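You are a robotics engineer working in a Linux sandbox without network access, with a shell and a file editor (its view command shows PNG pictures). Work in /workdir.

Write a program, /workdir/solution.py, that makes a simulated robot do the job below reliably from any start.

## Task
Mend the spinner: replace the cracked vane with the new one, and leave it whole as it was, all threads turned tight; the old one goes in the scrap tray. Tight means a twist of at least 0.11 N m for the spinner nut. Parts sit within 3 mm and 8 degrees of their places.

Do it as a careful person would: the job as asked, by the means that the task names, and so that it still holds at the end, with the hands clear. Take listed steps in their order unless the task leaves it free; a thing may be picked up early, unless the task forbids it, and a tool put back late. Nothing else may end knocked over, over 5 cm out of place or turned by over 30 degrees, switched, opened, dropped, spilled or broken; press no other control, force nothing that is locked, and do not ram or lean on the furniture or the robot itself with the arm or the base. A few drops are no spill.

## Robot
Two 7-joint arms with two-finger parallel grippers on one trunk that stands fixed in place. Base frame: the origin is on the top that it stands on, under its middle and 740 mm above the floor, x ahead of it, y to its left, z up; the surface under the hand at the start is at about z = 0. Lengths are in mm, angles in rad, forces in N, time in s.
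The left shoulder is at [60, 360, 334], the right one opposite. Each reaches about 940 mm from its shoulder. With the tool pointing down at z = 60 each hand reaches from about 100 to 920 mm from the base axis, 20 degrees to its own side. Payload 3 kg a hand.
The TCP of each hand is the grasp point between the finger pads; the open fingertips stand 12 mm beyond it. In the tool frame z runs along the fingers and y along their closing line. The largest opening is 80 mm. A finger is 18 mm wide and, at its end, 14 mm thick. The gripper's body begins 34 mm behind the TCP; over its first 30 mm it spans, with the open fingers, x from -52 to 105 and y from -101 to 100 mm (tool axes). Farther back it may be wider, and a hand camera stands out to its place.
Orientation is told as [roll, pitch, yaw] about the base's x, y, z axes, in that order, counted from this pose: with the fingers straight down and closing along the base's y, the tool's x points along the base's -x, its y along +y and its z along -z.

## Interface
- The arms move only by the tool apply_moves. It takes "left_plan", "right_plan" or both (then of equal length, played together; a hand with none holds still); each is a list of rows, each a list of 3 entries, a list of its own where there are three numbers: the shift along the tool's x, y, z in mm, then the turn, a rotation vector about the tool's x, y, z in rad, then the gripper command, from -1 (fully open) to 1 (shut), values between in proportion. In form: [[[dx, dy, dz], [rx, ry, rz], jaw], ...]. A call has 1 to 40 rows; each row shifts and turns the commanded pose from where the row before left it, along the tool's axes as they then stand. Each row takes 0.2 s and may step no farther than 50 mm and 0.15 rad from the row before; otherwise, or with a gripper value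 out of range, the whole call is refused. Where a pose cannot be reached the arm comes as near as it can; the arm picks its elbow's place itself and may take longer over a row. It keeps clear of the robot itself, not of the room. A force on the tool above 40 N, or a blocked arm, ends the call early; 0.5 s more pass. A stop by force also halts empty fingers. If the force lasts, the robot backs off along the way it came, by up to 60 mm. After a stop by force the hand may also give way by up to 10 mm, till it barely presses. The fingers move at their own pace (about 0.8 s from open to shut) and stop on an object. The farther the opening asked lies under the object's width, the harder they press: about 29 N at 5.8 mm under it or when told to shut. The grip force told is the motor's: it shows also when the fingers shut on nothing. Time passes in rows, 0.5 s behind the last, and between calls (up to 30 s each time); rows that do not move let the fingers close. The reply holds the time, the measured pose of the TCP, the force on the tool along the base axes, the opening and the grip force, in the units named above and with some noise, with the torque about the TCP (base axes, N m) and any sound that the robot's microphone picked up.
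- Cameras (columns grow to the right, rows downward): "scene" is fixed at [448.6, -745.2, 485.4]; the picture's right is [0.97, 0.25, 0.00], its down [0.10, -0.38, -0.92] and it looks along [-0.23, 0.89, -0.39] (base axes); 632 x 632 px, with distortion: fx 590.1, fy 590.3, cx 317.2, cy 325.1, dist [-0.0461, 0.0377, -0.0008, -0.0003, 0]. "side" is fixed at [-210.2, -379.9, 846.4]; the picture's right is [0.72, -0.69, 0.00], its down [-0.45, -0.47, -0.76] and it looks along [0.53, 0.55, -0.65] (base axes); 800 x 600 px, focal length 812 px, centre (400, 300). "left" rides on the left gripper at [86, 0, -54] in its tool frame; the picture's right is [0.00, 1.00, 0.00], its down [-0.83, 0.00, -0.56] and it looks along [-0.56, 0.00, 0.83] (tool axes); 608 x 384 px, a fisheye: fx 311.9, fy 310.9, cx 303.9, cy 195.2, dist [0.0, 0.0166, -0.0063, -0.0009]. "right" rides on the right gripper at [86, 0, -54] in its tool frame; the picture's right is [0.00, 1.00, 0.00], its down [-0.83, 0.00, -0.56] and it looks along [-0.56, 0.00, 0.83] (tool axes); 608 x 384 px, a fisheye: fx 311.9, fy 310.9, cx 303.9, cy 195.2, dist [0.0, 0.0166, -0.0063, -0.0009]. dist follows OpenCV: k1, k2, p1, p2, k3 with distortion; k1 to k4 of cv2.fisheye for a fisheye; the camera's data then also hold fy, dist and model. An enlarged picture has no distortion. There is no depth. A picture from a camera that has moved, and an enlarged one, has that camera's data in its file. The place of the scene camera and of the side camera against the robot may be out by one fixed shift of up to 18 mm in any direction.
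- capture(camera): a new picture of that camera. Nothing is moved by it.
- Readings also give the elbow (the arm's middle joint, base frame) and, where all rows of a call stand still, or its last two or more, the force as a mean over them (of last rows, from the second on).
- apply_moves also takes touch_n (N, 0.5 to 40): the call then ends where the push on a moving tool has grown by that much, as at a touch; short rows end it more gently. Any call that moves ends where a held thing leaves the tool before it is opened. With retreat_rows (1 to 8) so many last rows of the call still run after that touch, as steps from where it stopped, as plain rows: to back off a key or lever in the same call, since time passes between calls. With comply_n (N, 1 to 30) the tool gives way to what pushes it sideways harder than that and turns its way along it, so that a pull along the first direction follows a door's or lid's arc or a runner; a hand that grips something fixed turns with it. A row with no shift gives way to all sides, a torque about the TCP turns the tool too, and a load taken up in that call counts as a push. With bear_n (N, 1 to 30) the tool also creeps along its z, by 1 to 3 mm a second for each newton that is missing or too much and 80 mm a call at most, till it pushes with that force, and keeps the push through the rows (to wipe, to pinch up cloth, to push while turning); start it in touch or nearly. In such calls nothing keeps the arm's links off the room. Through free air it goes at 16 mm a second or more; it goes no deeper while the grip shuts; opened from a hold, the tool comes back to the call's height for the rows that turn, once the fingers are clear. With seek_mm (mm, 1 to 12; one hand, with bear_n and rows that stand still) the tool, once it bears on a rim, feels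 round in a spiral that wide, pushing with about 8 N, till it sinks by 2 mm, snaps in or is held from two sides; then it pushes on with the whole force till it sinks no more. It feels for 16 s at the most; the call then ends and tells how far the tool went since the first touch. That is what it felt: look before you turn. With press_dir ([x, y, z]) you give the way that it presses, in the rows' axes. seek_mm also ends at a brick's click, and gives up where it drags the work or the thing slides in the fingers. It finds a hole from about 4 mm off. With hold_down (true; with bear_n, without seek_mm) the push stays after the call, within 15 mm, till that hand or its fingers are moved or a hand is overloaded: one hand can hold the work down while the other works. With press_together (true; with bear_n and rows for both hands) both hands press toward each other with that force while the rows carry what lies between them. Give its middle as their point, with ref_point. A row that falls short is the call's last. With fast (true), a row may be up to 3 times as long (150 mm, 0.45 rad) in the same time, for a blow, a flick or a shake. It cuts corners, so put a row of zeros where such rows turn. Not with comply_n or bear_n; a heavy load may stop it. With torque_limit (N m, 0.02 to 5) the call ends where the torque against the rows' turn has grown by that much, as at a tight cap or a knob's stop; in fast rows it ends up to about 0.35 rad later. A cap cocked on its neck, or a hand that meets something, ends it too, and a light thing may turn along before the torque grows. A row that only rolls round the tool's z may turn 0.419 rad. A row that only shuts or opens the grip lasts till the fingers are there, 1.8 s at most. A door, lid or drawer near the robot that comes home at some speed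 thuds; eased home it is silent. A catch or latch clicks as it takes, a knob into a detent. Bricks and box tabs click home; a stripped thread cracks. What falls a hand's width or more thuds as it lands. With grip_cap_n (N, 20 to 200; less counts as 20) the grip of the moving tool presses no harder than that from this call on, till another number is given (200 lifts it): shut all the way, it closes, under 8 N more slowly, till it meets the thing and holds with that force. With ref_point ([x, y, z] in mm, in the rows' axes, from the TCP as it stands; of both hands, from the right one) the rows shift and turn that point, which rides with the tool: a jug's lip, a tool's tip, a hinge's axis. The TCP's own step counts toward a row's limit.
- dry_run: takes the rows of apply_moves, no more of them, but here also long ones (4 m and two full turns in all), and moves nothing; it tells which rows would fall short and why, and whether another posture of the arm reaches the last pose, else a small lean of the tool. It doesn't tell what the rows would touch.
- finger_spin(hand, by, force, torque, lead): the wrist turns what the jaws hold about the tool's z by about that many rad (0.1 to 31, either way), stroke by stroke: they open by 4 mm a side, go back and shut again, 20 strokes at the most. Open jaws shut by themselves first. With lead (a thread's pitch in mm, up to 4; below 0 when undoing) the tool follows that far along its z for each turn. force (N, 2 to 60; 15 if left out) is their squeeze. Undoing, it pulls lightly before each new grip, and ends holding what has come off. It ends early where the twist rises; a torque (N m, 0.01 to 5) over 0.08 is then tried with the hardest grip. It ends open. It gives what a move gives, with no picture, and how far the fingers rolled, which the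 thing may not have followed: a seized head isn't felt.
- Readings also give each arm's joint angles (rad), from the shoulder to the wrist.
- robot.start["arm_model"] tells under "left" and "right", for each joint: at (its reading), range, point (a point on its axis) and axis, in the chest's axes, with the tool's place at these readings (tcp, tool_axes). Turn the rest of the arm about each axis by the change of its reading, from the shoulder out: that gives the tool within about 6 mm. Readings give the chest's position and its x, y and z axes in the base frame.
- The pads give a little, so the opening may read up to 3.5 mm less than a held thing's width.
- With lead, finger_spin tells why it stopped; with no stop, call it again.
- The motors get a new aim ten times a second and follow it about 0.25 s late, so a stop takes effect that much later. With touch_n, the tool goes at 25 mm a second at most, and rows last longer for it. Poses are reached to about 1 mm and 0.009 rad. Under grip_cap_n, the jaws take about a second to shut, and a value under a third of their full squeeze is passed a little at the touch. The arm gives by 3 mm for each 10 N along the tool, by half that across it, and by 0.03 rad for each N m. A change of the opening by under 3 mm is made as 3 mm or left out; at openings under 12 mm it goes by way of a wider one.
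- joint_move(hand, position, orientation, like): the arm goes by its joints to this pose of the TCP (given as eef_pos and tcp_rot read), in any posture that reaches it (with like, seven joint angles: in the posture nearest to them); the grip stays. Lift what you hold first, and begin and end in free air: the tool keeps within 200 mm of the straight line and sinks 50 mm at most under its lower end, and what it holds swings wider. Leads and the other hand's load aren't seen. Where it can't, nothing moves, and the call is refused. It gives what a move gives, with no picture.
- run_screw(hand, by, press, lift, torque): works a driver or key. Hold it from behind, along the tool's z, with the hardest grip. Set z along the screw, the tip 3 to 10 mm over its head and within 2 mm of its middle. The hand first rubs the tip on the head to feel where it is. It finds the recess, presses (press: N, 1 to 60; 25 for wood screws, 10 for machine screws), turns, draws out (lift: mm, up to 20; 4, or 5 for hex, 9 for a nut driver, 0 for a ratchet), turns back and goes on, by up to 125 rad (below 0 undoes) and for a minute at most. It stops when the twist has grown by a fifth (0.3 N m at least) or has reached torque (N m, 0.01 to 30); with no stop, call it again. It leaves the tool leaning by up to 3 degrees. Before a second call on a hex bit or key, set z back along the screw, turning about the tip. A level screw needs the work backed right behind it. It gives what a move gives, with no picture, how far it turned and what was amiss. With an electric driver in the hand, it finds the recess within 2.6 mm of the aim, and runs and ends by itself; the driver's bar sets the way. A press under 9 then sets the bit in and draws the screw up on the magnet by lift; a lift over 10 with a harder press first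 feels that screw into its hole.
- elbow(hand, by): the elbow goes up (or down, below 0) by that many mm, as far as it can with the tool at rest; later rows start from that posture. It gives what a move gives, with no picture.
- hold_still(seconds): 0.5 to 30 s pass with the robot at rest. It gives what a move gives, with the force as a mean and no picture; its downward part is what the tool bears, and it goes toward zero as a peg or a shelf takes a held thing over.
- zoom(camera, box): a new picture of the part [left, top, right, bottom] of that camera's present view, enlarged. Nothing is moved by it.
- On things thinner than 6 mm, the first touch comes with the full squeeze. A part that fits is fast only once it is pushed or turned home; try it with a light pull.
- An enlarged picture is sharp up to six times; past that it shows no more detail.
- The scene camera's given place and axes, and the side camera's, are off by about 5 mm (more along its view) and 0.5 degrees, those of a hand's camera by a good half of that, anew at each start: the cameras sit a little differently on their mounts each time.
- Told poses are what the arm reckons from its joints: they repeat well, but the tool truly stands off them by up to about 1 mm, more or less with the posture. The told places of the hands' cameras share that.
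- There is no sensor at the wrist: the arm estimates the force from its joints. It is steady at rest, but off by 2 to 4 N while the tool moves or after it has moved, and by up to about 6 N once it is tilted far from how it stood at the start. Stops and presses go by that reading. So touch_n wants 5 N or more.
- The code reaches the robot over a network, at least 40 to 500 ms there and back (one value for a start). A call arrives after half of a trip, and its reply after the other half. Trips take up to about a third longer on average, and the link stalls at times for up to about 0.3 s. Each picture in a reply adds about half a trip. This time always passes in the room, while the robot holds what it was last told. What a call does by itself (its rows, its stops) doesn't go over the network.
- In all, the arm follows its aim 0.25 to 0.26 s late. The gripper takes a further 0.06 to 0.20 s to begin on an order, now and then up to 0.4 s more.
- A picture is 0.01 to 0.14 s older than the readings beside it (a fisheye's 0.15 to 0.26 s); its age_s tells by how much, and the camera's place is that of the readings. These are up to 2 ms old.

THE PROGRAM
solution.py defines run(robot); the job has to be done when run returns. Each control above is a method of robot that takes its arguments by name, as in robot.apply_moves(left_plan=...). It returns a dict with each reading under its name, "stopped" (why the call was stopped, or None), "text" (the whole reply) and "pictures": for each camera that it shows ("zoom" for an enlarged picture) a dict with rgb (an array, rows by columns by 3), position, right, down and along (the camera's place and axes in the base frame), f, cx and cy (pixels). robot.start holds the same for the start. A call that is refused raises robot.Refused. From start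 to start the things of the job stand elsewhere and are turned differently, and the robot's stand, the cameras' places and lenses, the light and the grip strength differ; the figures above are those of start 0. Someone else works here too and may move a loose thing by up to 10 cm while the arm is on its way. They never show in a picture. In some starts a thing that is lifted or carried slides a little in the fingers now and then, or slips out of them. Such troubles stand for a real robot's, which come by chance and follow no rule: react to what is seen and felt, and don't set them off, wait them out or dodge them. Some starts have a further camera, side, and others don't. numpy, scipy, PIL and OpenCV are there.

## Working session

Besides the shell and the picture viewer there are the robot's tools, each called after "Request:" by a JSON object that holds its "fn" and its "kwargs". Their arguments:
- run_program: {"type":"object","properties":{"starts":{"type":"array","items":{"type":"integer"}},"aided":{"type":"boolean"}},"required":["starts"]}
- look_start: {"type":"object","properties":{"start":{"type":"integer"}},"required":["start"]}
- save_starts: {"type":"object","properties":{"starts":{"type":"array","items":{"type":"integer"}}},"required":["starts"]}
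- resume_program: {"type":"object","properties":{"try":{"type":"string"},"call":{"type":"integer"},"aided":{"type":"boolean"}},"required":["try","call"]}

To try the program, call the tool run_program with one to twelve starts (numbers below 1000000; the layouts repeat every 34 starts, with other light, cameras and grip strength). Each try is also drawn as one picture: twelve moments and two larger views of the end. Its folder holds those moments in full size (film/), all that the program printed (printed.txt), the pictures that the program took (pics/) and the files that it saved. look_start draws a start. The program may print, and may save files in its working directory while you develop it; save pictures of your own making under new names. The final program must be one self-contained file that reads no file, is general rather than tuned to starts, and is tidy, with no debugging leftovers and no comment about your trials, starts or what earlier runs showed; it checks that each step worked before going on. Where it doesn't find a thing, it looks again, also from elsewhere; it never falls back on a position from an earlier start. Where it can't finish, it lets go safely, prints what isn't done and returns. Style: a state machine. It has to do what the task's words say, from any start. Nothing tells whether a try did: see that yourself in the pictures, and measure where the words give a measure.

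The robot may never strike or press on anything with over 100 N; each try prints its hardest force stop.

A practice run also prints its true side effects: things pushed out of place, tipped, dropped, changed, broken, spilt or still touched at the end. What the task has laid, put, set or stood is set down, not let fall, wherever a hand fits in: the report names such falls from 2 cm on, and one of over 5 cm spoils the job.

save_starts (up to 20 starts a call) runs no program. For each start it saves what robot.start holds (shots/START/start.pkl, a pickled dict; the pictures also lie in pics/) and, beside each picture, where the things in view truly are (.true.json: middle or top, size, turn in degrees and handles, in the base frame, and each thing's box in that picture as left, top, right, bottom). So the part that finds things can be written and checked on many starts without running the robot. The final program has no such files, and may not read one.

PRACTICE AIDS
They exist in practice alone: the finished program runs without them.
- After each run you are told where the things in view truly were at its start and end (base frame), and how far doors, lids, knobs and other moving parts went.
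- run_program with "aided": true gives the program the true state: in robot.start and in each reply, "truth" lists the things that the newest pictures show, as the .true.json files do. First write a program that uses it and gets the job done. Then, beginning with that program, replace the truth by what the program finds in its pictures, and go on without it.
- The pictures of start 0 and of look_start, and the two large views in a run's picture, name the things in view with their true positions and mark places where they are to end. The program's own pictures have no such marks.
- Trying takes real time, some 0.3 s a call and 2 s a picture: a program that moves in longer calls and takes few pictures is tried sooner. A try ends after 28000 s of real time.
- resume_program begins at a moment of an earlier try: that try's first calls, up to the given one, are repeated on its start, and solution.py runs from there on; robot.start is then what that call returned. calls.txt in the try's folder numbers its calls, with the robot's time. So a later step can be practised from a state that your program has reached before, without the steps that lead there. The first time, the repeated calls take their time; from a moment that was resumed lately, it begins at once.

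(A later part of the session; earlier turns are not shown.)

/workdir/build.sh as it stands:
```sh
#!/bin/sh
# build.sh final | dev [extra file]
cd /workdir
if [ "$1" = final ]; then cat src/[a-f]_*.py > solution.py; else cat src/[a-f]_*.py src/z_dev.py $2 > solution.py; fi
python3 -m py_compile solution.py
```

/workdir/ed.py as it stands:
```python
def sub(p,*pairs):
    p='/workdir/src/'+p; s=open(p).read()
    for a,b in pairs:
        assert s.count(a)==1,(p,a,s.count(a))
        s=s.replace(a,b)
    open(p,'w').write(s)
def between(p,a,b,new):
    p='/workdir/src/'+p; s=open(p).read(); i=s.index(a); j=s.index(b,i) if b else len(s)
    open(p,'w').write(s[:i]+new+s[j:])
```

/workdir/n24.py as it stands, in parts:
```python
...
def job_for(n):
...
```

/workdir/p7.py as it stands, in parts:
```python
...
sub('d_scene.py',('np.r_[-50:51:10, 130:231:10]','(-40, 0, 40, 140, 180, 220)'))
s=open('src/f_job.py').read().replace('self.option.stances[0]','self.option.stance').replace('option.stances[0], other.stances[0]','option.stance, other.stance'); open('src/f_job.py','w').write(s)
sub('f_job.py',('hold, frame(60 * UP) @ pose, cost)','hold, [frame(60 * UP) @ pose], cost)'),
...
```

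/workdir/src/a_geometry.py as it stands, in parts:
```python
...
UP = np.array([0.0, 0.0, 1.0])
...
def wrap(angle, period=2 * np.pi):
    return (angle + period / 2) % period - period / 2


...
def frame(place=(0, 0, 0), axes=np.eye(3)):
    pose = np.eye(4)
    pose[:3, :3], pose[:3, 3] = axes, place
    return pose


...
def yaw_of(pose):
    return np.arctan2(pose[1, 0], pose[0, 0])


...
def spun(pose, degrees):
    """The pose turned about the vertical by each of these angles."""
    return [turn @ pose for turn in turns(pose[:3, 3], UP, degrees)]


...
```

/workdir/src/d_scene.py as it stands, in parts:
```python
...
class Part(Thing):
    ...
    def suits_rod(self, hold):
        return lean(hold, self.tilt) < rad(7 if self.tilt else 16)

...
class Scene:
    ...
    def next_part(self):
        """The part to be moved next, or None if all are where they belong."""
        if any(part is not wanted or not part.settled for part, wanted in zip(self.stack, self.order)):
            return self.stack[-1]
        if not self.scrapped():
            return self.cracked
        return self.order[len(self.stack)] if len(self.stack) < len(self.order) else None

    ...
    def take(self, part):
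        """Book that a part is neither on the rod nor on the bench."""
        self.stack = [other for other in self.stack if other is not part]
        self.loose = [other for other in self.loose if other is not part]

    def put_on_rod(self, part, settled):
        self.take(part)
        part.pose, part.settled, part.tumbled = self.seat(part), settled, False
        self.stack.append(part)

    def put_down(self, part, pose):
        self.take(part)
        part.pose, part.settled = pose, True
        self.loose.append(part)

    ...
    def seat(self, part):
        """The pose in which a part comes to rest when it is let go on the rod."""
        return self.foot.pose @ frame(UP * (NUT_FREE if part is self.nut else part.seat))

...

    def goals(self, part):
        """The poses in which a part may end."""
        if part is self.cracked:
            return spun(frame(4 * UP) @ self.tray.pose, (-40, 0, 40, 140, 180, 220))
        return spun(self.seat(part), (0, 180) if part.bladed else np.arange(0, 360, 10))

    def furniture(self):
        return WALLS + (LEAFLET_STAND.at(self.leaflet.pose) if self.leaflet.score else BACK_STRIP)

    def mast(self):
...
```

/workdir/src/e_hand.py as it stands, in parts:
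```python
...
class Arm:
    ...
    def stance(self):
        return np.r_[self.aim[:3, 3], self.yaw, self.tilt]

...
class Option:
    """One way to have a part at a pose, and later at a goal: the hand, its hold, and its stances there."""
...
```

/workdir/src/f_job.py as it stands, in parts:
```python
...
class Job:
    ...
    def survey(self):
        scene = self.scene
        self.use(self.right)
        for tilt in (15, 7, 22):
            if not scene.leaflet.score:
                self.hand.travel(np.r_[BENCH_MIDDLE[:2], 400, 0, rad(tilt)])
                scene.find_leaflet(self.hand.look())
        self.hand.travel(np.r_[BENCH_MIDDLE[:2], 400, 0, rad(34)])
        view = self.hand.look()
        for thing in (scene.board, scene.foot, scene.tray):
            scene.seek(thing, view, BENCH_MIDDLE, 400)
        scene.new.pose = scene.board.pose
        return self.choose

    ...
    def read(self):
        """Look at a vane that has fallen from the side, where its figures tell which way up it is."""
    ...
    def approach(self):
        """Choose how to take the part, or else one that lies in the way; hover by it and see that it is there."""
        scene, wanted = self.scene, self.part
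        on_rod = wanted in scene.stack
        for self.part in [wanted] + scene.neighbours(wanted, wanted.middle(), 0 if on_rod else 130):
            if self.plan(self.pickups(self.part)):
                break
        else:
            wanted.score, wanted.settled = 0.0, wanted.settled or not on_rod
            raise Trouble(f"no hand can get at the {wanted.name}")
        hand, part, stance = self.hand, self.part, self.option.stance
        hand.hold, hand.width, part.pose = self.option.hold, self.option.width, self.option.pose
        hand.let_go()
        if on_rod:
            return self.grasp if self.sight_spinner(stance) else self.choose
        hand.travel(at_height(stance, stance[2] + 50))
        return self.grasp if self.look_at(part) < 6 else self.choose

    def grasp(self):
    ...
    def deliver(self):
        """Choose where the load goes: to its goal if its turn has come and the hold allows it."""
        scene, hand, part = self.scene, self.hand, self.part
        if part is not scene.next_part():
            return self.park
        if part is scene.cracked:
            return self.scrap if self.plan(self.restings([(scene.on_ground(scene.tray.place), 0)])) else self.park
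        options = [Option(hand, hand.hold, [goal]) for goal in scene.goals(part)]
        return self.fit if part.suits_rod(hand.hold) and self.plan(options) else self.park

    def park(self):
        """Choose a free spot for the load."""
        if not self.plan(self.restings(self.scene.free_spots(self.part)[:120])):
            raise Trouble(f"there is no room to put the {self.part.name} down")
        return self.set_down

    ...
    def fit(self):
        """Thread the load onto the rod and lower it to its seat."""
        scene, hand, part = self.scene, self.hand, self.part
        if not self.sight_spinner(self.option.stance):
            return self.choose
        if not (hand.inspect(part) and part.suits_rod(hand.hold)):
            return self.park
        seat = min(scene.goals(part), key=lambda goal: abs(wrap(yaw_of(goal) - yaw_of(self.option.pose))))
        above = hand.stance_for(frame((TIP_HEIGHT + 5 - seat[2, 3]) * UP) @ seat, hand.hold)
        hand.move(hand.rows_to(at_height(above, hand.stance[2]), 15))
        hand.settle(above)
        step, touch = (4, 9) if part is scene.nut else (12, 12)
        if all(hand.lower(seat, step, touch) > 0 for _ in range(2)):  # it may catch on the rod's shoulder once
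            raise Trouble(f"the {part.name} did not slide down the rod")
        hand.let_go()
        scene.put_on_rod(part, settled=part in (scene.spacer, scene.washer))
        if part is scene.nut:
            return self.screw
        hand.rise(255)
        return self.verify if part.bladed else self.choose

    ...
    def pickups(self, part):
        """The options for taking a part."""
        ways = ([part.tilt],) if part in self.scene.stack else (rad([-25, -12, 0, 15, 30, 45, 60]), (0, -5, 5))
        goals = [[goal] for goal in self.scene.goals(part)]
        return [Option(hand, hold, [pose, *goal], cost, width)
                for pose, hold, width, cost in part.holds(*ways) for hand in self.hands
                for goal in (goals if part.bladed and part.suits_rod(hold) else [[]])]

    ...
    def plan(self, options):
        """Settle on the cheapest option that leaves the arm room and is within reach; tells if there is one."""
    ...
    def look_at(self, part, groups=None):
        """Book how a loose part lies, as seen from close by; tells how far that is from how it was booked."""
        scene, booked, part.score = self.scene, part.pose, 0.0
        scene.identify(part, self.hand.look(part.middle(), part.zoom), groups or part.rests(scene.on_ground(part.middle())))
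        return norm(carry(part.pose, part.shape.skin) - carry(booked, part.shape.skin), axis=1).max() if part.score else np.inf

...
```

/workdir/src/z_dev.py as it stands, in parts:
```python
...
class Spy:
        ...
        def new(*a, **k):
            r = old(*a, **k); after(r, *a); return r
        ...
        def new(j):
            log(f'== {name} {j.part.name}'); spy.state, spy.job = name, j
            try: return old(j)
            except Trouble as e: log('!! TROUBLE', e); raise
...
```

```bash
cd /workdir && awk '/== read new/{f=1} f&&/plan \(|locate/{print; n++} n>15{exit}' runs/022_start80/log.txt | sed 's/ vane//; s/, / /g' | cut -c1-135; grep -E '>>.*new vane' runs/022_start80/log.txt | grep -oE 'new vane \[[^]]*\]' | awk 'NR>2&&NR<9' | tr '\n' ' '; echo; tac runs/022_start90/log.txt | awk '/== park nut/{c++} c==2&&/plan \(|locate/{print; n++} n>13{exit}' | tac | sed 's/, / /g' | cut -c1-135
```

```text
   plan ('left' 22.5 [[270 83 80 -136 15]])
   @143 locate new [298.6 109.6 15.9] y-45.2 t84.8 ERR [-0.8 -1.1 -1.3] true tilt 85 score 0.44 sh [0.34 0.12 0.55]
   plan ('right' 35.6 [[285 96 18 123 -12]])
   @149 locate new [300.0 108.9 20.7] y-43.1 t88.9 ERR [1.2 -2.6 2.1] true tilt 85 score 0.18 sh [0.32 0.27 0.4]
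   plan ('right' 37.3 [[324 58 38 137 0]])
   @153 locate new [298.8 111.6 17.0] y-44.9 t84.8 ERR [-0.6 0.8 -0.2] true tilt 85 score 0.32 sh [0.29 0.19 0.39]
   plan ('right' 35.6 [[285 97 18 124 -12]])
   @157 locate new [300.0 108.5 21.4] y-42.8 t89.3 ERR [1.3 -3.1 2.7] true tilt 85 score 0.17 sh [0.38 0.25 0.39]
   plan ('right' 37.4 [[324 58 38 137 0]])
   @161 locate new [298.6 111.4 17.2] y-44.9 t84.8 ERR [-0.8 0.6 0.0] true tilt 85 score 0.31 sh [0.28 0.2 0.39]
   plan ('right' 35.6 [[285 97 18 124 -12]])
   @165 locate new [300.1 108.5 21.4] y-42.8 t89.0 ERR [1.4 -3.1 2.8] true tilt 85 score 0.19 sh [0.34 0.28 0.38]
   plan ('right' 37.3 [[324 58 38 137 0]])
   @169 locate new [298.9 111.5 16.9] y-44.9 t84.8 ERR [-0.5 0.7 -0.2] true tilt 85 score 0.31 sh [0.26 0.21 0.39]
   plan ('right' 35.6 [[285 97 18 124 -12]])
   @173 locate new [300.0 108.2 21.6] y-42.6 t89.3 ERR [1.4 -3.5 2.8] true tilt 85 score 0.19 sh [0.32 0.31 0.38]
new vane [285, 97, 42, -45, 85] new vane [222, 175, 133, 9, 85] new vane [198, 253, 63, -50, 85] new vane [198, 252, 33, -50, 85] new vane [198, 252, 29, -50, 85] new vane [203, 251, 20, -50, 90] 
   @309 locate nut [421.4 -124.2 -1.2] y-11.5 t0.5 ERR [-2.7 1.8 -1.2] true tilt 180 score 0.42 sh [0.57 0.56 0.55]
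   plan ('left' 1.1 [[419 -124 15 -11 -12]])
   @313 locate nut [424.5 -124.7 14.1] y-11.5 t179.0 ERR [0.4 1.3 0.1] true tilt 180 score 0.53 sh [0.56 0.5 0.7]
   plan ('left' 35.5 [[423 -125 16 -1 -25]])
   @317 locate nut [421.2 -124.1 -1.2] y-11.5 t0.7 ERR [-2.9 1.9 -1.2] true tilt 180 score 0.39 sh [0.55 0.56 0.56]
   plan ('left' 1.1 [[419 -124 15 -11 -12]])
   @321 locate nut [425.0 -125.0 13.8] y-11.5 t178.5 ERR [0.8 1.0 -0.2] true tilt 180 score 0.51 sh [0.51 0.45 0.69]
   plan ('left' 35.5 [[423 -125 16 -1 -25]])
   @325 locate nut [421.2 -124.5 -1.0] y-11.5 t0.5 ERR [-2.9 1.5 -1.0] true tilt 180 score 0.37 sh [0.53 0.56 0.55]
   plan ('left' 1.1 [[419 -124 15 -11 -12]])
   @329 locate nut [424.9 -125.1 13.9] y-11.5 t178.6 ERR [0.7 0.9 -0.1] true tilt 180 score 0.54 sh [0.52 0.51 0.69]
   plan ('left' 35.5 [[423 -125 16 -1 -25]])
   @333 locate nut [424.0 -124.3 14.9] y-11.4 t177.5 ERR [0.2 1.4 0.9] true tilt 180 score 0.42 sh [0.53 0.6 0.57]
   @336 locate nut [428.3 -116.9 14.2] y-11.5 t179.9 ERR [4.3 9.1 0.2] true tilt 180 score 0.00 sh [0.0 0.0]
```

```bash
cd /workdir && python3 - <<'EOF'
from ed import *
sub('f_job.py',("""        return self.grasp if self.look_at(part) < 6 else self.choose
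""","""        score = part.score
        if self.look_at(part) < 6:
            return self.grasp
        if part.score < score:  # it shows badly from here
            hand.shunned.append(stance)
        return self.choose
"""))
EOF
./build.sh final; awk 'length>120{print FILENAME": "FNR": "length}' src/[a-f]_*.py; python3 - <<'EOF'
import ast,re,collections
s=open('/workdir/solution.py').read(); t=ast.parse(s)
names=collections.Counter(re.findall(r'[A-Za-z_]\w*',s))
for n in ast.walk(t):
    if isinstance(n,(ast.FunctionDef,ast.ClassDef)) and names[n.name]<2: print('unused def',n.name)
    if isinstance(n,ast.Name) and isinstance(n.ctx,ast.Store) and names[n.id]<2 and n.id!='_': print('unused name',n.id)
    if isinstance(n,ast.Attribute) and isinstance(n.ctx,ast.Store) and names[n.attr]<2: print('unused attr',n.attr)
    if isinstance(n,ast.FunctionDef):
        st={x.id for x in ast.walk(n) if isinstance(x,ast.Name) and isinstance(x.ctx,ast.Store)}|{a.arg for a in n.args.args}
        ld={x.id for x in ast.walk(n) if isinstance(x,ast.Name) and isinstance(x.ctx,ast.Load)}
        if st-ld-{'_','self'}: print(n.name,st-ld-{'_','self'})
print(len(s.split('\n')))
EOF
```

```text
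src/d_scene.py: 84: 122
src/d_scene.py: 136: 126
src/d_scene.py: 290: 122
src/e_hand.py: 154: 121
src/f_job.py: 396: 124
src/f_job.py: 397: 127
edges {'eye'}
unused def __add__
outline {'eye'}
1515
```

```bash
cd /workdir && cp -r src old/src7 && python3 - <<'EOF'
from ed import *
between('d_scene.py',"    def goals(self, part):","    def furniture(self)",'''    def goals(self, part):
        """The poses in which a part may end, each with a cost: a vane's paddles had better not change sides."""
        if part is self.cracked:
            return [(pose, 0) for pose in spun(frame(4 * UP) @ self.tray.pose, (-40, 0, 40, 140, 180, 220))]
        if part.bladed:
            return list(zip(spun(self.seat(part), (0, 180)), (0, 5)))
        return [(pose, 0) for pose in spun(self.seat(part), np.arange(0, 360, 10))]

''')
sub('f_job.py',
 ("scene.new.pose = scene.board.pose","scene.new.pose = frame(scene.board.place, scene.foot.pose[:3, :3])"),
 ("options = [Option(hand, hand.hold, [goal]) for goal in scene.goals(part)]","options = [Option(hand, hand.hold, [goal], cost) for goal, cost in scene.goals(part)]"),
 ("""        seat = min(scene.goals(part), key=lambda goal: abs(wrap(yaw_of(goal) - yaw_of(self.option.pose))))
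""","""        seat, _ = min(scene.goals(part), key=lambda goal: abs(wrap(yaw_of(goal[0]) - yaw_of(self.option.pose))))
"""),
 ("""        goals = [[goal] for goal in self.scene.goals(part)]
        return [Option(hand, hold, [pose, *goal], cost, width)
""","""        goals = [([goal], cost) for goal, cost in self.scene.goals(part)]
        return [Option(hand, hold, [pose, *goal], cost + extra, width)
"""),
 ("for goal in (goals if part.bladed and part.suits_rod(hold) else [[]])]","for goal, extra in (goals if part.bladed and part.suits_rod(hold) else [([], 0)])]"))
EOF
cat > n33.py <<'EOF'
from n24 import *
for n in range(int(sys.argv[1]),24,2):
    j=job_for(n); sc=j.scene; out=[]
    for _ in range(14):
        p=j.part=sc.next_part()
        if p is None: break
        if not j.plan(j.pickups(p)): out.append('NOPICK'); break
        h=j.hand; o=j.option; h.hold,h.width,p.pose,h.part=o.hold,o.width,o.pose,p; h.tilt=o.stances[0][4]; sc.take(p)
        st=j.deliver()
        if st==j.park: st=j.park()
        if p is sc.new or (p is sc.green and sc.new in sc.stack): out.append(f"{p.name[:3]} {h.name[0]}{o.cost:.1f} {st.__name__} {j.option.cost:.1f} {np.degrees(wrap(yaw_of(j.option.pose)-yaw_of(sc.foot.pose))):.0f} "+str(np.round(j.option.stance[3]*57.3)))
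        sc.put_on_rod(p,True) if st==j.fit else sc.put_down(p,j.option.pose)
        h.part=None
        if p is sc.green and st==j.fit: break
    print(n,out)
EOF
(python3 n33.py 0 > my/a0.txt & python3 n33.py 1 > my/a1.txt; wait); cat my/a0.txt my/a1.txt | sort -n | tr -d "'"
```

```text
0 [new l2.8 fit 1.6 0 7.0, gre l3.0 fit 1.0 0 -3.0]
1 [new l1.0 fit 0.5 0 -57.0, gre l0.7 fit 0.6 0 -57.0]
2 [new l1.0 fit 0.5 0 -18.0, gre l0.5 fit 0.2 0 -38.0]
3 [new l0.7 fit 0.4 0 -24.0, gre l0.5 fit 0.3 0 -34.0]
4 [new l0.7 fit 0.3 0 -36.0, gre l0.5 fit 0.3 0 -36.0]
5 [new l1.0 fit 0.3 0 -32.0, gre l0.5 fit 0.1 0 -42.0]
6 [new l1.1 fit 0.5 0 -27.0, gre l0.7 fit 0.3 0 -37.0]
7 [new l1.1 fit 0.6 0 -17.0, gre l1.6 fit 0.3 0 -27.0]
8 [new l1.5 fit 0.8 0 -33.0, gre l1.0 fit 0.9 0 -33.0]
9 [new l4.3 fit 2.1 0 19.0, gre r4.9 fit 1.2 0 39.0]
10 [new l0.9 fit 0.4 0 -46.0, gre l1.8 fit 0.4 0 -46.0]
11 [new l6.6 fit 3.9 0 22.0, gre r2.9 fit 0.3 0 52.0]
12 [new l2.7 fit 1.1 0 -26.0, gre r2.4 fit 0.4 0 44.0]
13 [new l1.5 fit 0.7 0 -19.0, gre l1.1 fit 0.7 0 -19.0]
14 [new l0.8 fit 0.3 0 -25.0, gre l1.4 fit 0.2 0 -35.0]
15 [new l2.4 fit 1.3 0 17.0, gre l1.7 fit 0.8 0 7.0]
16 [new l1.6 fit 0.7 0 -14.0, gre l1.8 fit 0.3 0 -34.0]
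17 [new l2.7 fit 1.6 0 12.0, gre r1.5 fit 0.9 0 32.0]
18 [new l4.7 fit 1.9 0 -1.0, gre r2.6 fit 0.3 0 49.0]
19 [new l1.5 fit 0.8 0 -13.0, gre r2.9 fit 0.6 0 17.0]
20 [new l3.1 fit 1.4 0 17.0, gre l5.0 fit 0.5 0 -3.0]
21 [new l5.0 fit 3.0 0 5.0, gre r2.8 fit 1.0 0 35.0]
22 [new l1.0 fit 0.6 0 -28.0, gre l0.8 fit 0.4 0 -38.0]
23 [new l1.0 fit 0.3 0 -36.0, gre l0.6 fit 0.1 0 -46.0]
```

```bash
cd /workdir && ls && wc -l src/*.py && awk 'length>120 {print FILENAME": "FNR": "$0}' src/[a-f]_*.py && cat build.sh
```

```text
__pycache__
a1.py
build.sh
data.py
dd.py
drops
dsheet.py
e1.py
e2.py
e3.py
e4.py
e5.py
ed.py
kin.py
lg.py
lg2.py
lib0.py
mock.py
my
n1.py
n10.py
n11.py
n12.py
n13.py
n14.py
n15.py
n16.py
n17.py
n18.py
n18s.py
n19.py
n2.py
n20.py
n21.py
n22.py
n23.py
n24.py
n25.py
n26.py
n27.py
n28.py
n29.py
n3.py
n30.py
n31.py
n32.py
n33.py
n4.py
n5.py
n6.py
n7.py
n8.py
n9.py
nt.py
o1.txt
o2.txt
old
p1.py
p2.py
p3.py
p4.py
p5.py
p6.py
p7.py
pics
runs
sheet.py
shots
slides.py
solution.py
src
start0
t1.py
t10.py
t11.py
t2.py
t3.py
t4.py
t5.py
t6.py
t7.py
t8.py
t9.py
tq.py
tr.py
vt.py
wd.py
x1.py
x2.py
x3.py
x4.py
xe.py
xr.py
xr0.py
  205 src/a_geometry.py
   67 src/b_models.py
  144 src/c_view.py
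  386 src/d_scene.py
  276 src/e_hand.py
  438 src/f_job.py
   93 src/z_dev.py
 1609 total
src/d_scene.py: 84:         return [self.middle(pose) for score, pose in view.search(self.shape, self.hue, poses, span, 2, 5) if score > 0.15]
src/d_scene.py: 136:             paddles = [point for point in middle + [(-52, 0, 0), (52, 0, 0)] if carry(pose, point)[2] > self.lowest(pose) + 6]
src/d_scene.py: 292:         room, open_air = [(shape + TRUNK).distance(spots + 15 * UP) for shape in (self.obstacles(part), self.furniture())]
src/e_hand.py: 154:             self.adopt(self.robot.joint_move(hand=self.name, position=place, orientation=[0, 0.52, 0], like=REST_JOINTS))
src/f_job.py: 396:         scene.identify(part, self.hand.look(part.middle(), part.zoom), groups or part.rests(scene.on_ground(part.middle())))
src/f_job.py: 397:         return norm(carry(part.pose, part.shape.skin) - carry(booked, part.shape.skin), axis=1).max() if part.score else np.inf
#!/bin/sh
# build.sh final | dev [extra file]
cd /workdir
if [ "$1" = final ]; then cat src/[a-f]_*.py > solution.py; else cat src/[a-f]_*.py src/z_dev.py $2 > solution.py; fi
python3 -m py_compile solution.py
```

```bash
cd /workdir && cat src/a_geometry.py src/b_models.py src/c_view.py
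```

```text
"""Mend the spinner: swap its cracked vane for the new one and screw the nut tight again.

Lengths are in mm and angles in rad. A pose is a 4 x 4 matrix, and a hold is the pose of a part in
the tool's frame. A stance is how the tool stands: x, y, z, the heading toward which the hand leans,
and how far it leans. Things are found by laying their models over the pictures of the hand cameras.
"""
import copy
import functools
import heapq
import itertools

import cv2
import numpy as np
from numpy.linalg import inv, norm
from scipy.spatial.transform import Rotation

UP = np.array([0.0, 0.0, 1.0])
rad = np.radians


class Trouble(Exception):
    """A step did not go as it should."""


# ---------------------------------------------------------------- geometry

def wrap(angle, period=2 * np.pi):
    return (angle + period / 2) % period - period / 2


def heading(yaw):
    return np.array([np.cos(yaw), np.sin(yaw), 0.0])


def frame(place=(0, 0, 0), axes=np.eye(3)):
    pose = np.eye(4)
    pose[:3, :3], pose[:3, 3] = axes, place
    return pose


def turned(turn, place=(0, 0, 0)):
    return frame(place, Rotation.from_rotvec(turn).as_matrix())


def yaw_of(pose):
    return np.arctan2(pose[1, 0], pose[0, 0])


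def carry(pose, points):
    return np.asarray(points, float) @ pose[:3, :3].T + pose[:3, 3]


def tool_pose(stance, roll=0.0):
    axes = Rotation.from_euler("xyz", [roll, stance[4], stance[3]]).as_matrix()
    return frame(stance[:3], axes * [-1, 1, -1])


def wrist_place(stance):
    return stance[:3] + 207 * (np.sin(stance[4]) * heading(stance[3]) + np.cos(stance[4]) * UP)


def upright_tilt(hold):
    """The tool's tilt at which a part that is held so stands upright."""
    return np.arctan2(hold[0, 2], -hold[2, 2])


def lean(hold, tilt):
    """How far a part that is held so is from upright at that tilt of the tool."""
    return np.arccos(np.clip(hold[0, 2] * np.sin(tilt) - hold[2, 2] * np.cos(tilt), -1, 1))


def alike(stance, other, distance):
    return norm((stance - other)[:3]) < distance and norm((stance - other)[3:]) < 0.3


def at_height(stance, z):
    return np.r_[stance[:2], z, stance[3:]]


def lattice(spans, grain):
    """Points `grain` apart that fill the box which reaches that far along each axis."""
    counts = np.ceil(np.divide(spans, grain)).astype(int)
    return grain * (np.indices(2 * counts + 1).reshape(len(counts), -1).T - counts)


def shifts(spans, grain, axes=np.eye(3)):
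    return np.array([frame(shift) for shift in lattice(spans, grain) @ axes.T])


def turns(pivot, axis, degrees):
    return [turned(angle * axis, pivot) @ frame(-pivot) for angle in rad(degrees)]


def spun(pose, degrees):
    """The pose turned about the vertical by each of these angles."""
    return [turn @ pose for turn in turns(pose[:3, 3], UP, degrees)]


def upended(pose, height):
    """The pose of a part of that height when its top and its underside have changed places."""
    return pose @ turned((np.pi, 0, 0), height * UP)


def segment(start, end):
    """Points along a line, each with its direction."""
    way = np.subtract(end, start, dtype=float)
    count = int(np.ceil(2 * np.sqrt(norm(way))))
    shares = (np.arange(count)[:, None] + 0.5) / count
    return np.hstack([start + shares * way, np.tile(way / norm(way), (count, 1))])


def circle(radius, z):
    """Points round the z axis, each with its direction."""
    angles = np.linspace(0, 2 * np.pi, int(14 * np.sqrt(radius)), endpoint=False)
    cos, sin, zero = np.cos(angles), np.sin(angles), 0 * angles
    return np.stack([radius * cos, radius * sin, zero + z, -sin, cos, zero], 1)


class Tube:
    """A cylinder along z with bevelled ends and, if wanted, a countersunk bore."""

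    def __init__(self, radius, bottom, top, bevel=0.0, bore=0.0, sink=0.0, pose=np.eye(4)):
        self.radius, self.bottom, self.top = radius, bottom, top
        self.bevel, self.bore, self.sink, self.pose = bevel, bore, sink, pose
        heights = np.linspace(bottom, top, 2 + int(top - bottom) // 40)
        self.skin = np.vstack([circle(radius, z)[:, :3] for z in heights])

    def distance(self, points):
        r, z = np.hypot(points[..., 0], points[..., 1]), points[..., 2]
        ends, wall = np.maximum(self.bottom - z, z - self.top), r - self.radius
        gaps = [ends, wall, 0.707 * (ends + wall + self.bevel)]
        if self.bore:
            gaps += [self.bore - r, 0.707 * (ends + self.bore - r + self.sink)]
        return np.max(gaps, 0)

    def edges(self, eye):
        rims = {(self.radius, self.bevel), (self.radius - self.bevel, 0)}
        if self.bore:
            rims |= {(self.bore, self.sink), (self.bore + self.sink, 0)}
        lines = [circle(r, z) for r, depth in sorted(rims) for z in (self.bottom + depth, self.top - depth)]
        if norm(eye[:2]) > self.radius:
            spread = np.arccos(self.radius / norm(eye[:2]))
            for angle in np.arctan2(eye[1], eye[0]) + spread * np.array([-1, 1]):
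                flank = self.radius * heading(angle)
                lines.append(segment(flank + self.bottom * UP, flank + self.top * UP))
        return np.vstack(lines)


class Box:
    def __init__(self, xs, ys, zs, pose=np.eye(4)):
        self.low, self.high = np.sort([xs, ys, zs]).T.astype(float)
        self.pose = pose
        corners = np.array([np.where(pick, self.high, self.low) for pick in np.ndindex(2, 2, 2)])
        self.lines = np.vstack([segment(corners[i], corners[i + bit])
                                for i in range(8) for bit in (1, 2, 4) if not i & bit])
        self.skin = np.vstack([corners, self.lines[:, :3]])

    def distance(self, points):
        return np.maximum(self.low - points, points - self.high).max(-1)

    def edges(self, eye):
        return self.lines


class Shape:
    """A rigid group of tubes and boxes."""

    def __init__(self, *solids):
        self.solids = solids
        self.skin = np.vstack([carry(solid.pose, solid.skin) for solid in solids])

    def __add__(self, other):
        return Shape(*self.solids, *other.solids)

    def at(self, pose):
        solids = [copy.copy(solid) for solid in self.solids]
        for solid in solids:
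            solid.pose = pose @ solid.pose
        return Shape(*solids)

    def distance(self, points):
        return np.min([solid.distance(carry(inv(solid.pose), points)) for solid in self.solids], 0)

    def gap(self, other):
        return min(self.distance(other.skin).min(), other.distance(self.skin).min())

    def outline(self, eye):
        """Points and directions of the edges that can be seen from the eye."""
        lines = [(solid.pose, solid.edges(carry(inv(solid.pose), eye))) for solid in self.solids]
        points = np.vstack([carry(pose, line[:, :3]) for pose, line in lines])
        tangents = np.vstack([line[:, 3:] @ pose[:3, :3].T for pose, line in lines])
        rays = (eye - points) / norm(eye - points, axis=1)[:, None]
        steps = np.r_[0.3, 0.6, 1.0, 1.5, 2:20, 20:70:2]
        shown = self.distance(points + steps[:, None, None] * rays).min(0) > -0.04
        return points[shown], tangents[shown]


class Sketch:
    """Straight edges that are always in sight."""

    def __init__(self, ends):
        self.lines = np.vstack([segment(start, end) for start, end in ends])

    def outline(self, eye):
        return self.lines[:, :3], self.lines[:, 3:]


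# ---------------------------------------------------------------- models

SIDES = (-1, 1)
TIP_HEIGHT = 217.0
NUT_SEAT, NUT_FREE = 201.0, 206.5  # the nut's underside when it is home, and when it has left the thread
LEAD = 1.0
SAFE_HEIGHT = 290.0  # up here the tool and what it holds pass over everything
TILT_RANGES = [(-35, 70), (-28, 60), (-20, 50), (-12, 40)]  # in degrees; which is free depends on the height
REST_JOINTS = [0, -0.3, 0, 2.2, 0, 1.8, 0]
PLAY = 10.0  # how much wider than a part the fingers open
FINGER_ROOM = 13.4  # how far the upright tool stays above what its fingers must not touch

VANE = Shape(Tube(10.75, 0, 40, 0.3, 5, 1),
             *[Box((10.5 * side, 34 * side), (-1.5, 1.5), (15.5, 24.5)) for side in SIDES],
             *[Tube(19, -1.6, 1.6, pose=turned((np.pi / 2, 0, 0), (52 * side, 0, 20))) for side in SIDES])
HUB_TOP = Shape(Tube(10.75, 36, 40, 0.3, 5, 1))
SPACER = Shape(Tube(8.75, 0, 14, 0.3, 5, 1))
WASHER = Shape(Tube(13.75, 0, 9, 0.4, 5, 1))
NUT = Shape(Tube(12.8, 5, 14, 0.4, 3.35, 0.8), Tube(7, 0, 5, 0, 3.35))
FOOT = Shape(Tube(60, 0, 12))
TIP = Shape(Tube(4.25, 190, 201, 1), Tube(3, 199, TIP_HEIGHT, 1.1))
TIP_FACE = Shape(Tube(1.9, TIP_HEIGHT - 0.1, TIP_HEIGHT))
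BOARD = Shape(Box((-150, 150), (-110, 110), (0, 9)))
PEGS = Shape(*[Tube(4, 9, 23, pose=frame((x, 0, 0))) for x in (-85, 0, 85)])
TRAY = Shape(*[Box((-95, 95), (72 * side, 75 * side), (0, 30)) for side in SIDES],
             *[Box((92 * side, 95 * side), (-75, 75), (0, 30)) for side in SIDES])
TRAY_FLOOR = Shape(Box((-92, 92), (-72, 72), (0, 4)))
SLOPE = turned((0, rad(-57), 0))
LEAFLET = Shape(Box((0, 315), (-210, 210), (-3, 0), SLOPE))
LEAFLET_STAND = Shape(Box((0, 320), (-214, 214), (-200, 1), SLOPE))
BACK_STRIP = Shape(Box((440, 690), (-260, 360), (0, 270)))  # kept clear of if the leaflet cannot be made out
TRUNK = Shape(Box((-80, 80), (-45, 45), (0, 115)), Box((-120, 10), (-30, 30), (0, 260)),
              *[Tube(85, 0, 260, pose=frame((60, 360 * side, 0))) for side in SIDES])
WALLS = Shape(Box((690, 790), (-600, 600), (0, 600)), Box((0, 700), (555, 655), (0, 600)))
HAND_BODY = Shape(Box((-52, 0), (-17, 17), (-80, -40)), Box((78, 108), (-16, 16), (-80, -46)),
                  Box((-30, 30), (-100, 100), (-100, -64)), Tube(55, -270, -90))
PAD_EDGES = Sketch(np.array(edge) * (1, side, 1) for side in SIDES for edge in (
    [(9.3, 42, 9.05), (9.3, 47, 9.05)], [(9.3, 48.4, 5.65), (9.3, 48.4, -4.35)],
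    [(7.3, 47.6, -5.35), (-8.3, 47.6, -5.35)], [(-9.1, 46.5, -5.35), (-9.1, 41, -5.35)]))

# The figures on the vanes' paddles, as lines round the paddle's middle.
THREE = [(-2.8, 3.2), (-1.8, 4.8), (0, 5.1), (2, 4.6), (2.6, 2.8), (1.8, 1), (-0.5, 0.3), (2, -0.4), (3.1, -2.4),
         (2.2, -4.5), (0, -5.1), (-2, -4.6), (-3.1, -3)]
FIVE = [(3, 5), (-2.4, 5), (-3, -0.2), (-1, 1), (1, 1), (2.7, 0), *THREE[-5:]]

# How parts come to rest: by how many degrees the axis leans and, for a vane, the blades slope.
RESTS = {VANE: [(0, 0), (90, 0), (90, -18), (90, 18), (30, 0), (-30, 0), (65, 0), (-65, 0)],
         NUT: [(0, 0), (41, 0), (90, 0), (180, 0)], SPACER: [(0, 0), (90, 0)], WASHER: [(0, 0), (90, 0)]}

# Weights for the logarithms of red, green and blue that make a thing stand out from the bench.
BLUE, GREEN, RED = (-2, 0, 2), (-1.2, 2.4, -1.2), (2, -1, -1)
BRASS, BLACK, WHITE = (1, 0.6, -1.6), (-0.5, -0.5, -0.5), (-1.5, -0.5, 6)
WOOD, SHADE = (2, 1, -3), (-1, -1, -1)


@functools.lru_cache(64)
def gripper(opening):
    """The fingers at that opening and the palm, in the tool's frame."""
    solids = [Box((-22, 22), (y, y + 34), (-64, -34)) for y in range(-102, 100, 34)]
    for side in SIDES:
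        pad = side * opening / 2
        link = turned((rad(24) * side, 0, 0), (0, pad + 7.5 * side, -7))
        solids += [Box((-9.3, 9.3), (pad + 0.5 * side, pad + 14 * side), (-7.5, 9.5)),
                   Box((-10, 10), (-side, 12 * side), (-36, 3), link)]
    return Shape(*solids)


# ---------------------------------------------------------------- pictures

def camera_pose(pic):
    return frame(pic["position"], np.transpose([pic["right"], pic["down"], pic["along"]]))


class View:
    """A fisheye or an enlarged picture, with a mask of the pixels that may show what is looked for."""

    def __init__(self, pic):
        self.pic, self.eye = pic, pic["position"]
        self.log = np.log(pic["rgb"].astype(np.float32) + 12)
        self.clear = np.ones(self.log.shape[:2], np.float32)

    def pixels(self, points):
        pic, rays = self.pic, points - self.eye
        x, y, z = rays @ pic["right"], rays @ pic["down"], rays @ pic["along"]
        if pic.get("model") == "fisheye":
            r = np.hypot(x, y) + 1e-9
            angle = np.minimum(np.arctan2(r, z), 1.6)
            scale = angle * np.polyval([*pic["dist"][::-1], 1.0], angle ** 2) / r
        else:
            scale = 1 / np.maximum(z, 1e-3)
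        return np.stack([pic["cx"] + pic["f"] * x * scale, pic["cy"] + pic.get("fy", pic["f"]) * y * scale], -1)

    def scale(self, points):
        """Pixels for each millimetre there."""
        return self.pic["f"] / np.median(norm(points - self.eye, axis=-1))

    @staticmethod
    def sample(image, pixels):
        pixels = pixels.astype(np.float32)
        return cv2.remap(image, pixels[..., 0], pixels[..., 1], cv2.INTER_LINEAR)

    def silhouette(self, shape, pose):
        mask = np.zeros(self.clear.shape, np.uint8)
        for solid in shape.solids:
            points = carry(pose @ solid.pose, solid.skin)
            points = points[(points - self.eye) @ self.pic["along"] > 0.1 * norm(points - self.eye, axis=1)]
            if len(points):
                cv2.fillConvexPoly(mask, cv2.convexHull(np.int32(8 * self.pixels(points))), 1, shift=3)
        return mask

    def hide(self, shape, pose=np.eye(4)):
        self.clear[self.silhouette(shape, pose) > 0] = 0

    def overhead(self, centre, size, grain):
        """The picture as it falls on the level plane through `centre`, `grain` mm to a pixel."""
        steps = grain * np.arange(-size, size + 1)
        xs, ys = np.meshgrid(steps, -steps)
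        pixels = self.pixels(centre + np.dstack([xs, ys, 0 * xs]))
        smooth = cv2.GaussianBlur(self.pic["rgb"], (0, 0), max(0.3, 0.4 * grain * self.scale(centre)))
        x, y, z = (self.eye - centre) / grain
        top = View(dict(rgb=self.sample(smooth, pixels), position=self.eye, f=z, cx=size + x, cy=size - y,
                        right=heading(0), down=heading(-np.pi / 2), along=-UP))
        top.clear = np.float32(self.sample(self.clear, pixels) > 0.99)
        return top

    def evidence(self, hue, window):
        """From 1 where a pixel stands out from its surroundings by that hue to -1 where it does not."""
        level = self.log @ np.float32(hue)
        level -= np.median(level[self.clear > 0]) if self.clear.any() else 0
        coded = np.uint8(np.clip(128 + 40 * level * self.clear, 0, 255))
        around = (cv2.medianBlur(coded, min(window | 1, 255)).astype(np.float32) - 128) / 40
        return np.where(self.clear > 0, np.clip(2 * (level - around) - 1, -1, 1), np.float32(-0.7))

    def search(self, shape, hue, poses, span, grain, count=1):
        """Shift poses, which stand at one place, by up to `span` to where silhouette and colour fit best.

        Gives the best few as pairs of a score (up to 1) and a pose."""
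        skin = carry(poses[0], shape.skin)
        middle = (skin.min(0) + skin.max(0)) / 2
        extent = norm(skin - middle, axis=1).max()
        reach, play = int(1.6 * extent / grain) + 4, int(span / grain)
        top = self.overhead(middle, reach + play, grain)
        evidence = top.evidence(hue, 4 * reach)
        margin = cv2.getStructuringElement(cv2.MORPH_ELLIPSE, (2 * int(max(0.15 * extent, 4) / grain) + 3,) * 2)
        scores, window = [], slice(play, play + 2 * reach + 1)
        for pose in poses:
            inside = top.silhouette(shape, pose)[window, window]
            around = cv2.dilate(inside, margin) - inside
            template = np.float32(inside / max(inside.sum(), 1) - around / max(around.sum(), 1)) / 2
            scores.append(cv2.matchTemplate(evidence, template, cv2.TM_CCORR))
        best, which, found = np.max(scores, 0), np.argmax(scores, 0), []
        for _ in range(count):
            row, column = np.unravel_index(best.argmax(), best.shape)
            shift = grain * np.array([column - play, play - row, 0])
            found.append((best[row, column], frame(shift) @ poses[which[row, column]]))
            cv2.circle(best, (int(column), int(row)), max(reach // 2, int(20 / grain)), -1, -1)
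        return found

    def outline(self, shape, pose):
        """The edges of a shape that this picture can show, and the directions across them in it."""
        points, tangents = shape.outline(carry(inv(pose), self.eye))
        pixels = self.pixels(carry(pose, points))
        along = self.pixels(carry(pose, points + 0.1 * tangents)) - pixels
        shown = self.sample(self.clear, pixels[None])[0] > 0.99
        return points[shown], (along[:, ::-1] * [1, -1] / (norm(along, axis=1)[:, None] + 1e-9))[shown]

    def jumps(self, pixels, normals, blur):
        """How much the colour changes across these pixels."""
        image = cv2.GaussianBlur(self.log, (0, 0), blur)
        ahead, behind = self.sample(image, pixels + blur * normals), self.sample(image, pixels - blur * normals)
        return np.sqrt(((ahead - behind) ** 2).mean(-1)) * (np.minimum(ahead, behind).min(-1) > 2.4)

    def try_moves(self, shape, pose, moves, grain, faint=0.1):
        """Find which of the moves, about `grain` apart, lays the outline best on edges; gives a score and the pose."""
        local, normals = self.outline(shape, pose)
        if len(local) < 10:
            return 0.0, pose
        points = carry(pose, local)
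        pixels = self.pixels(points @ moves[:, :3, :3].transpose(0, 2, 1) + moves[:, None, :3, 3])
        jumps = self.jumps(pixels, normals, max(0.7, 0.5 * grain * self.scale(points)))
        scores = (jumps / (jumps + faint)).mean(1)
        return scores.max(), moves[scores.argmax()] @ pose

    def best_of(self, shape, pose, moves, grain, faint=0.1):
        return self.try_moves(shape, pose, np.array(moves), grain, faint)[1]

    def refine(self, shape, pose, slack, reaches=(1.0, 0.7, 0.5, 0.4, 0.3, 0.25), faint=0.1):
        """Draw a pose on till its outline lies on edges, which are sought within ever shorter reaches.

        `slack` tells how far it is expected to shift and to turn, along and about its own axes.
        Gives the pose and the share of its outline that lies on an edge."""
        slack, moved, offsets = np.array(slack, float), np.zeros(6), np.linspace(-1.5, 1.5, 31)
        for reach in reaches:
            local, normals = self.outline(shape, pose)
            if len(local) < 10:
                return pose, 0.0
            pixels = self.pixels(carry(pose, local))
            width = max(reach * self.scale(carry(pose, local)), 1.0)
            jumps = self.jumps(pixels + width * offsets[:, None, None] * normals, normals, max(0.7, width / 4))
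            peaks = (jumps >= np.roll(jumps, 1, 0)) & (jumps >= np.roll(jumps, -1, 0)) & (jumps > faint / 3)
            votes = peaks * jumps / (jumps + faint) * np.exp(-offsets[:, None] ** 2)
            misses, weights = width * offsets[votes.argmax(0)], votes.max(0) ** 2
            nudged = [carry(pose @ turned(way[3:], way[:3]), local) for way in np.diag(0.01 * slack)]
            slopes = ((self.pixels(np.array(nudged)) - pixels) * normals).sum(-1) / 0.01
            weighted = slopes * weights / (0.7 * width) ** 2
            step = np.linalg.solve(weighted @ slopes.T + np.eye(6), weighted @ misses - moved)
            moved += step
            pose = pose @ turned(slack[3:] * step[3:], slack[:3] * step[:3])
        return pose, np.mean(weights > 0.1)
```

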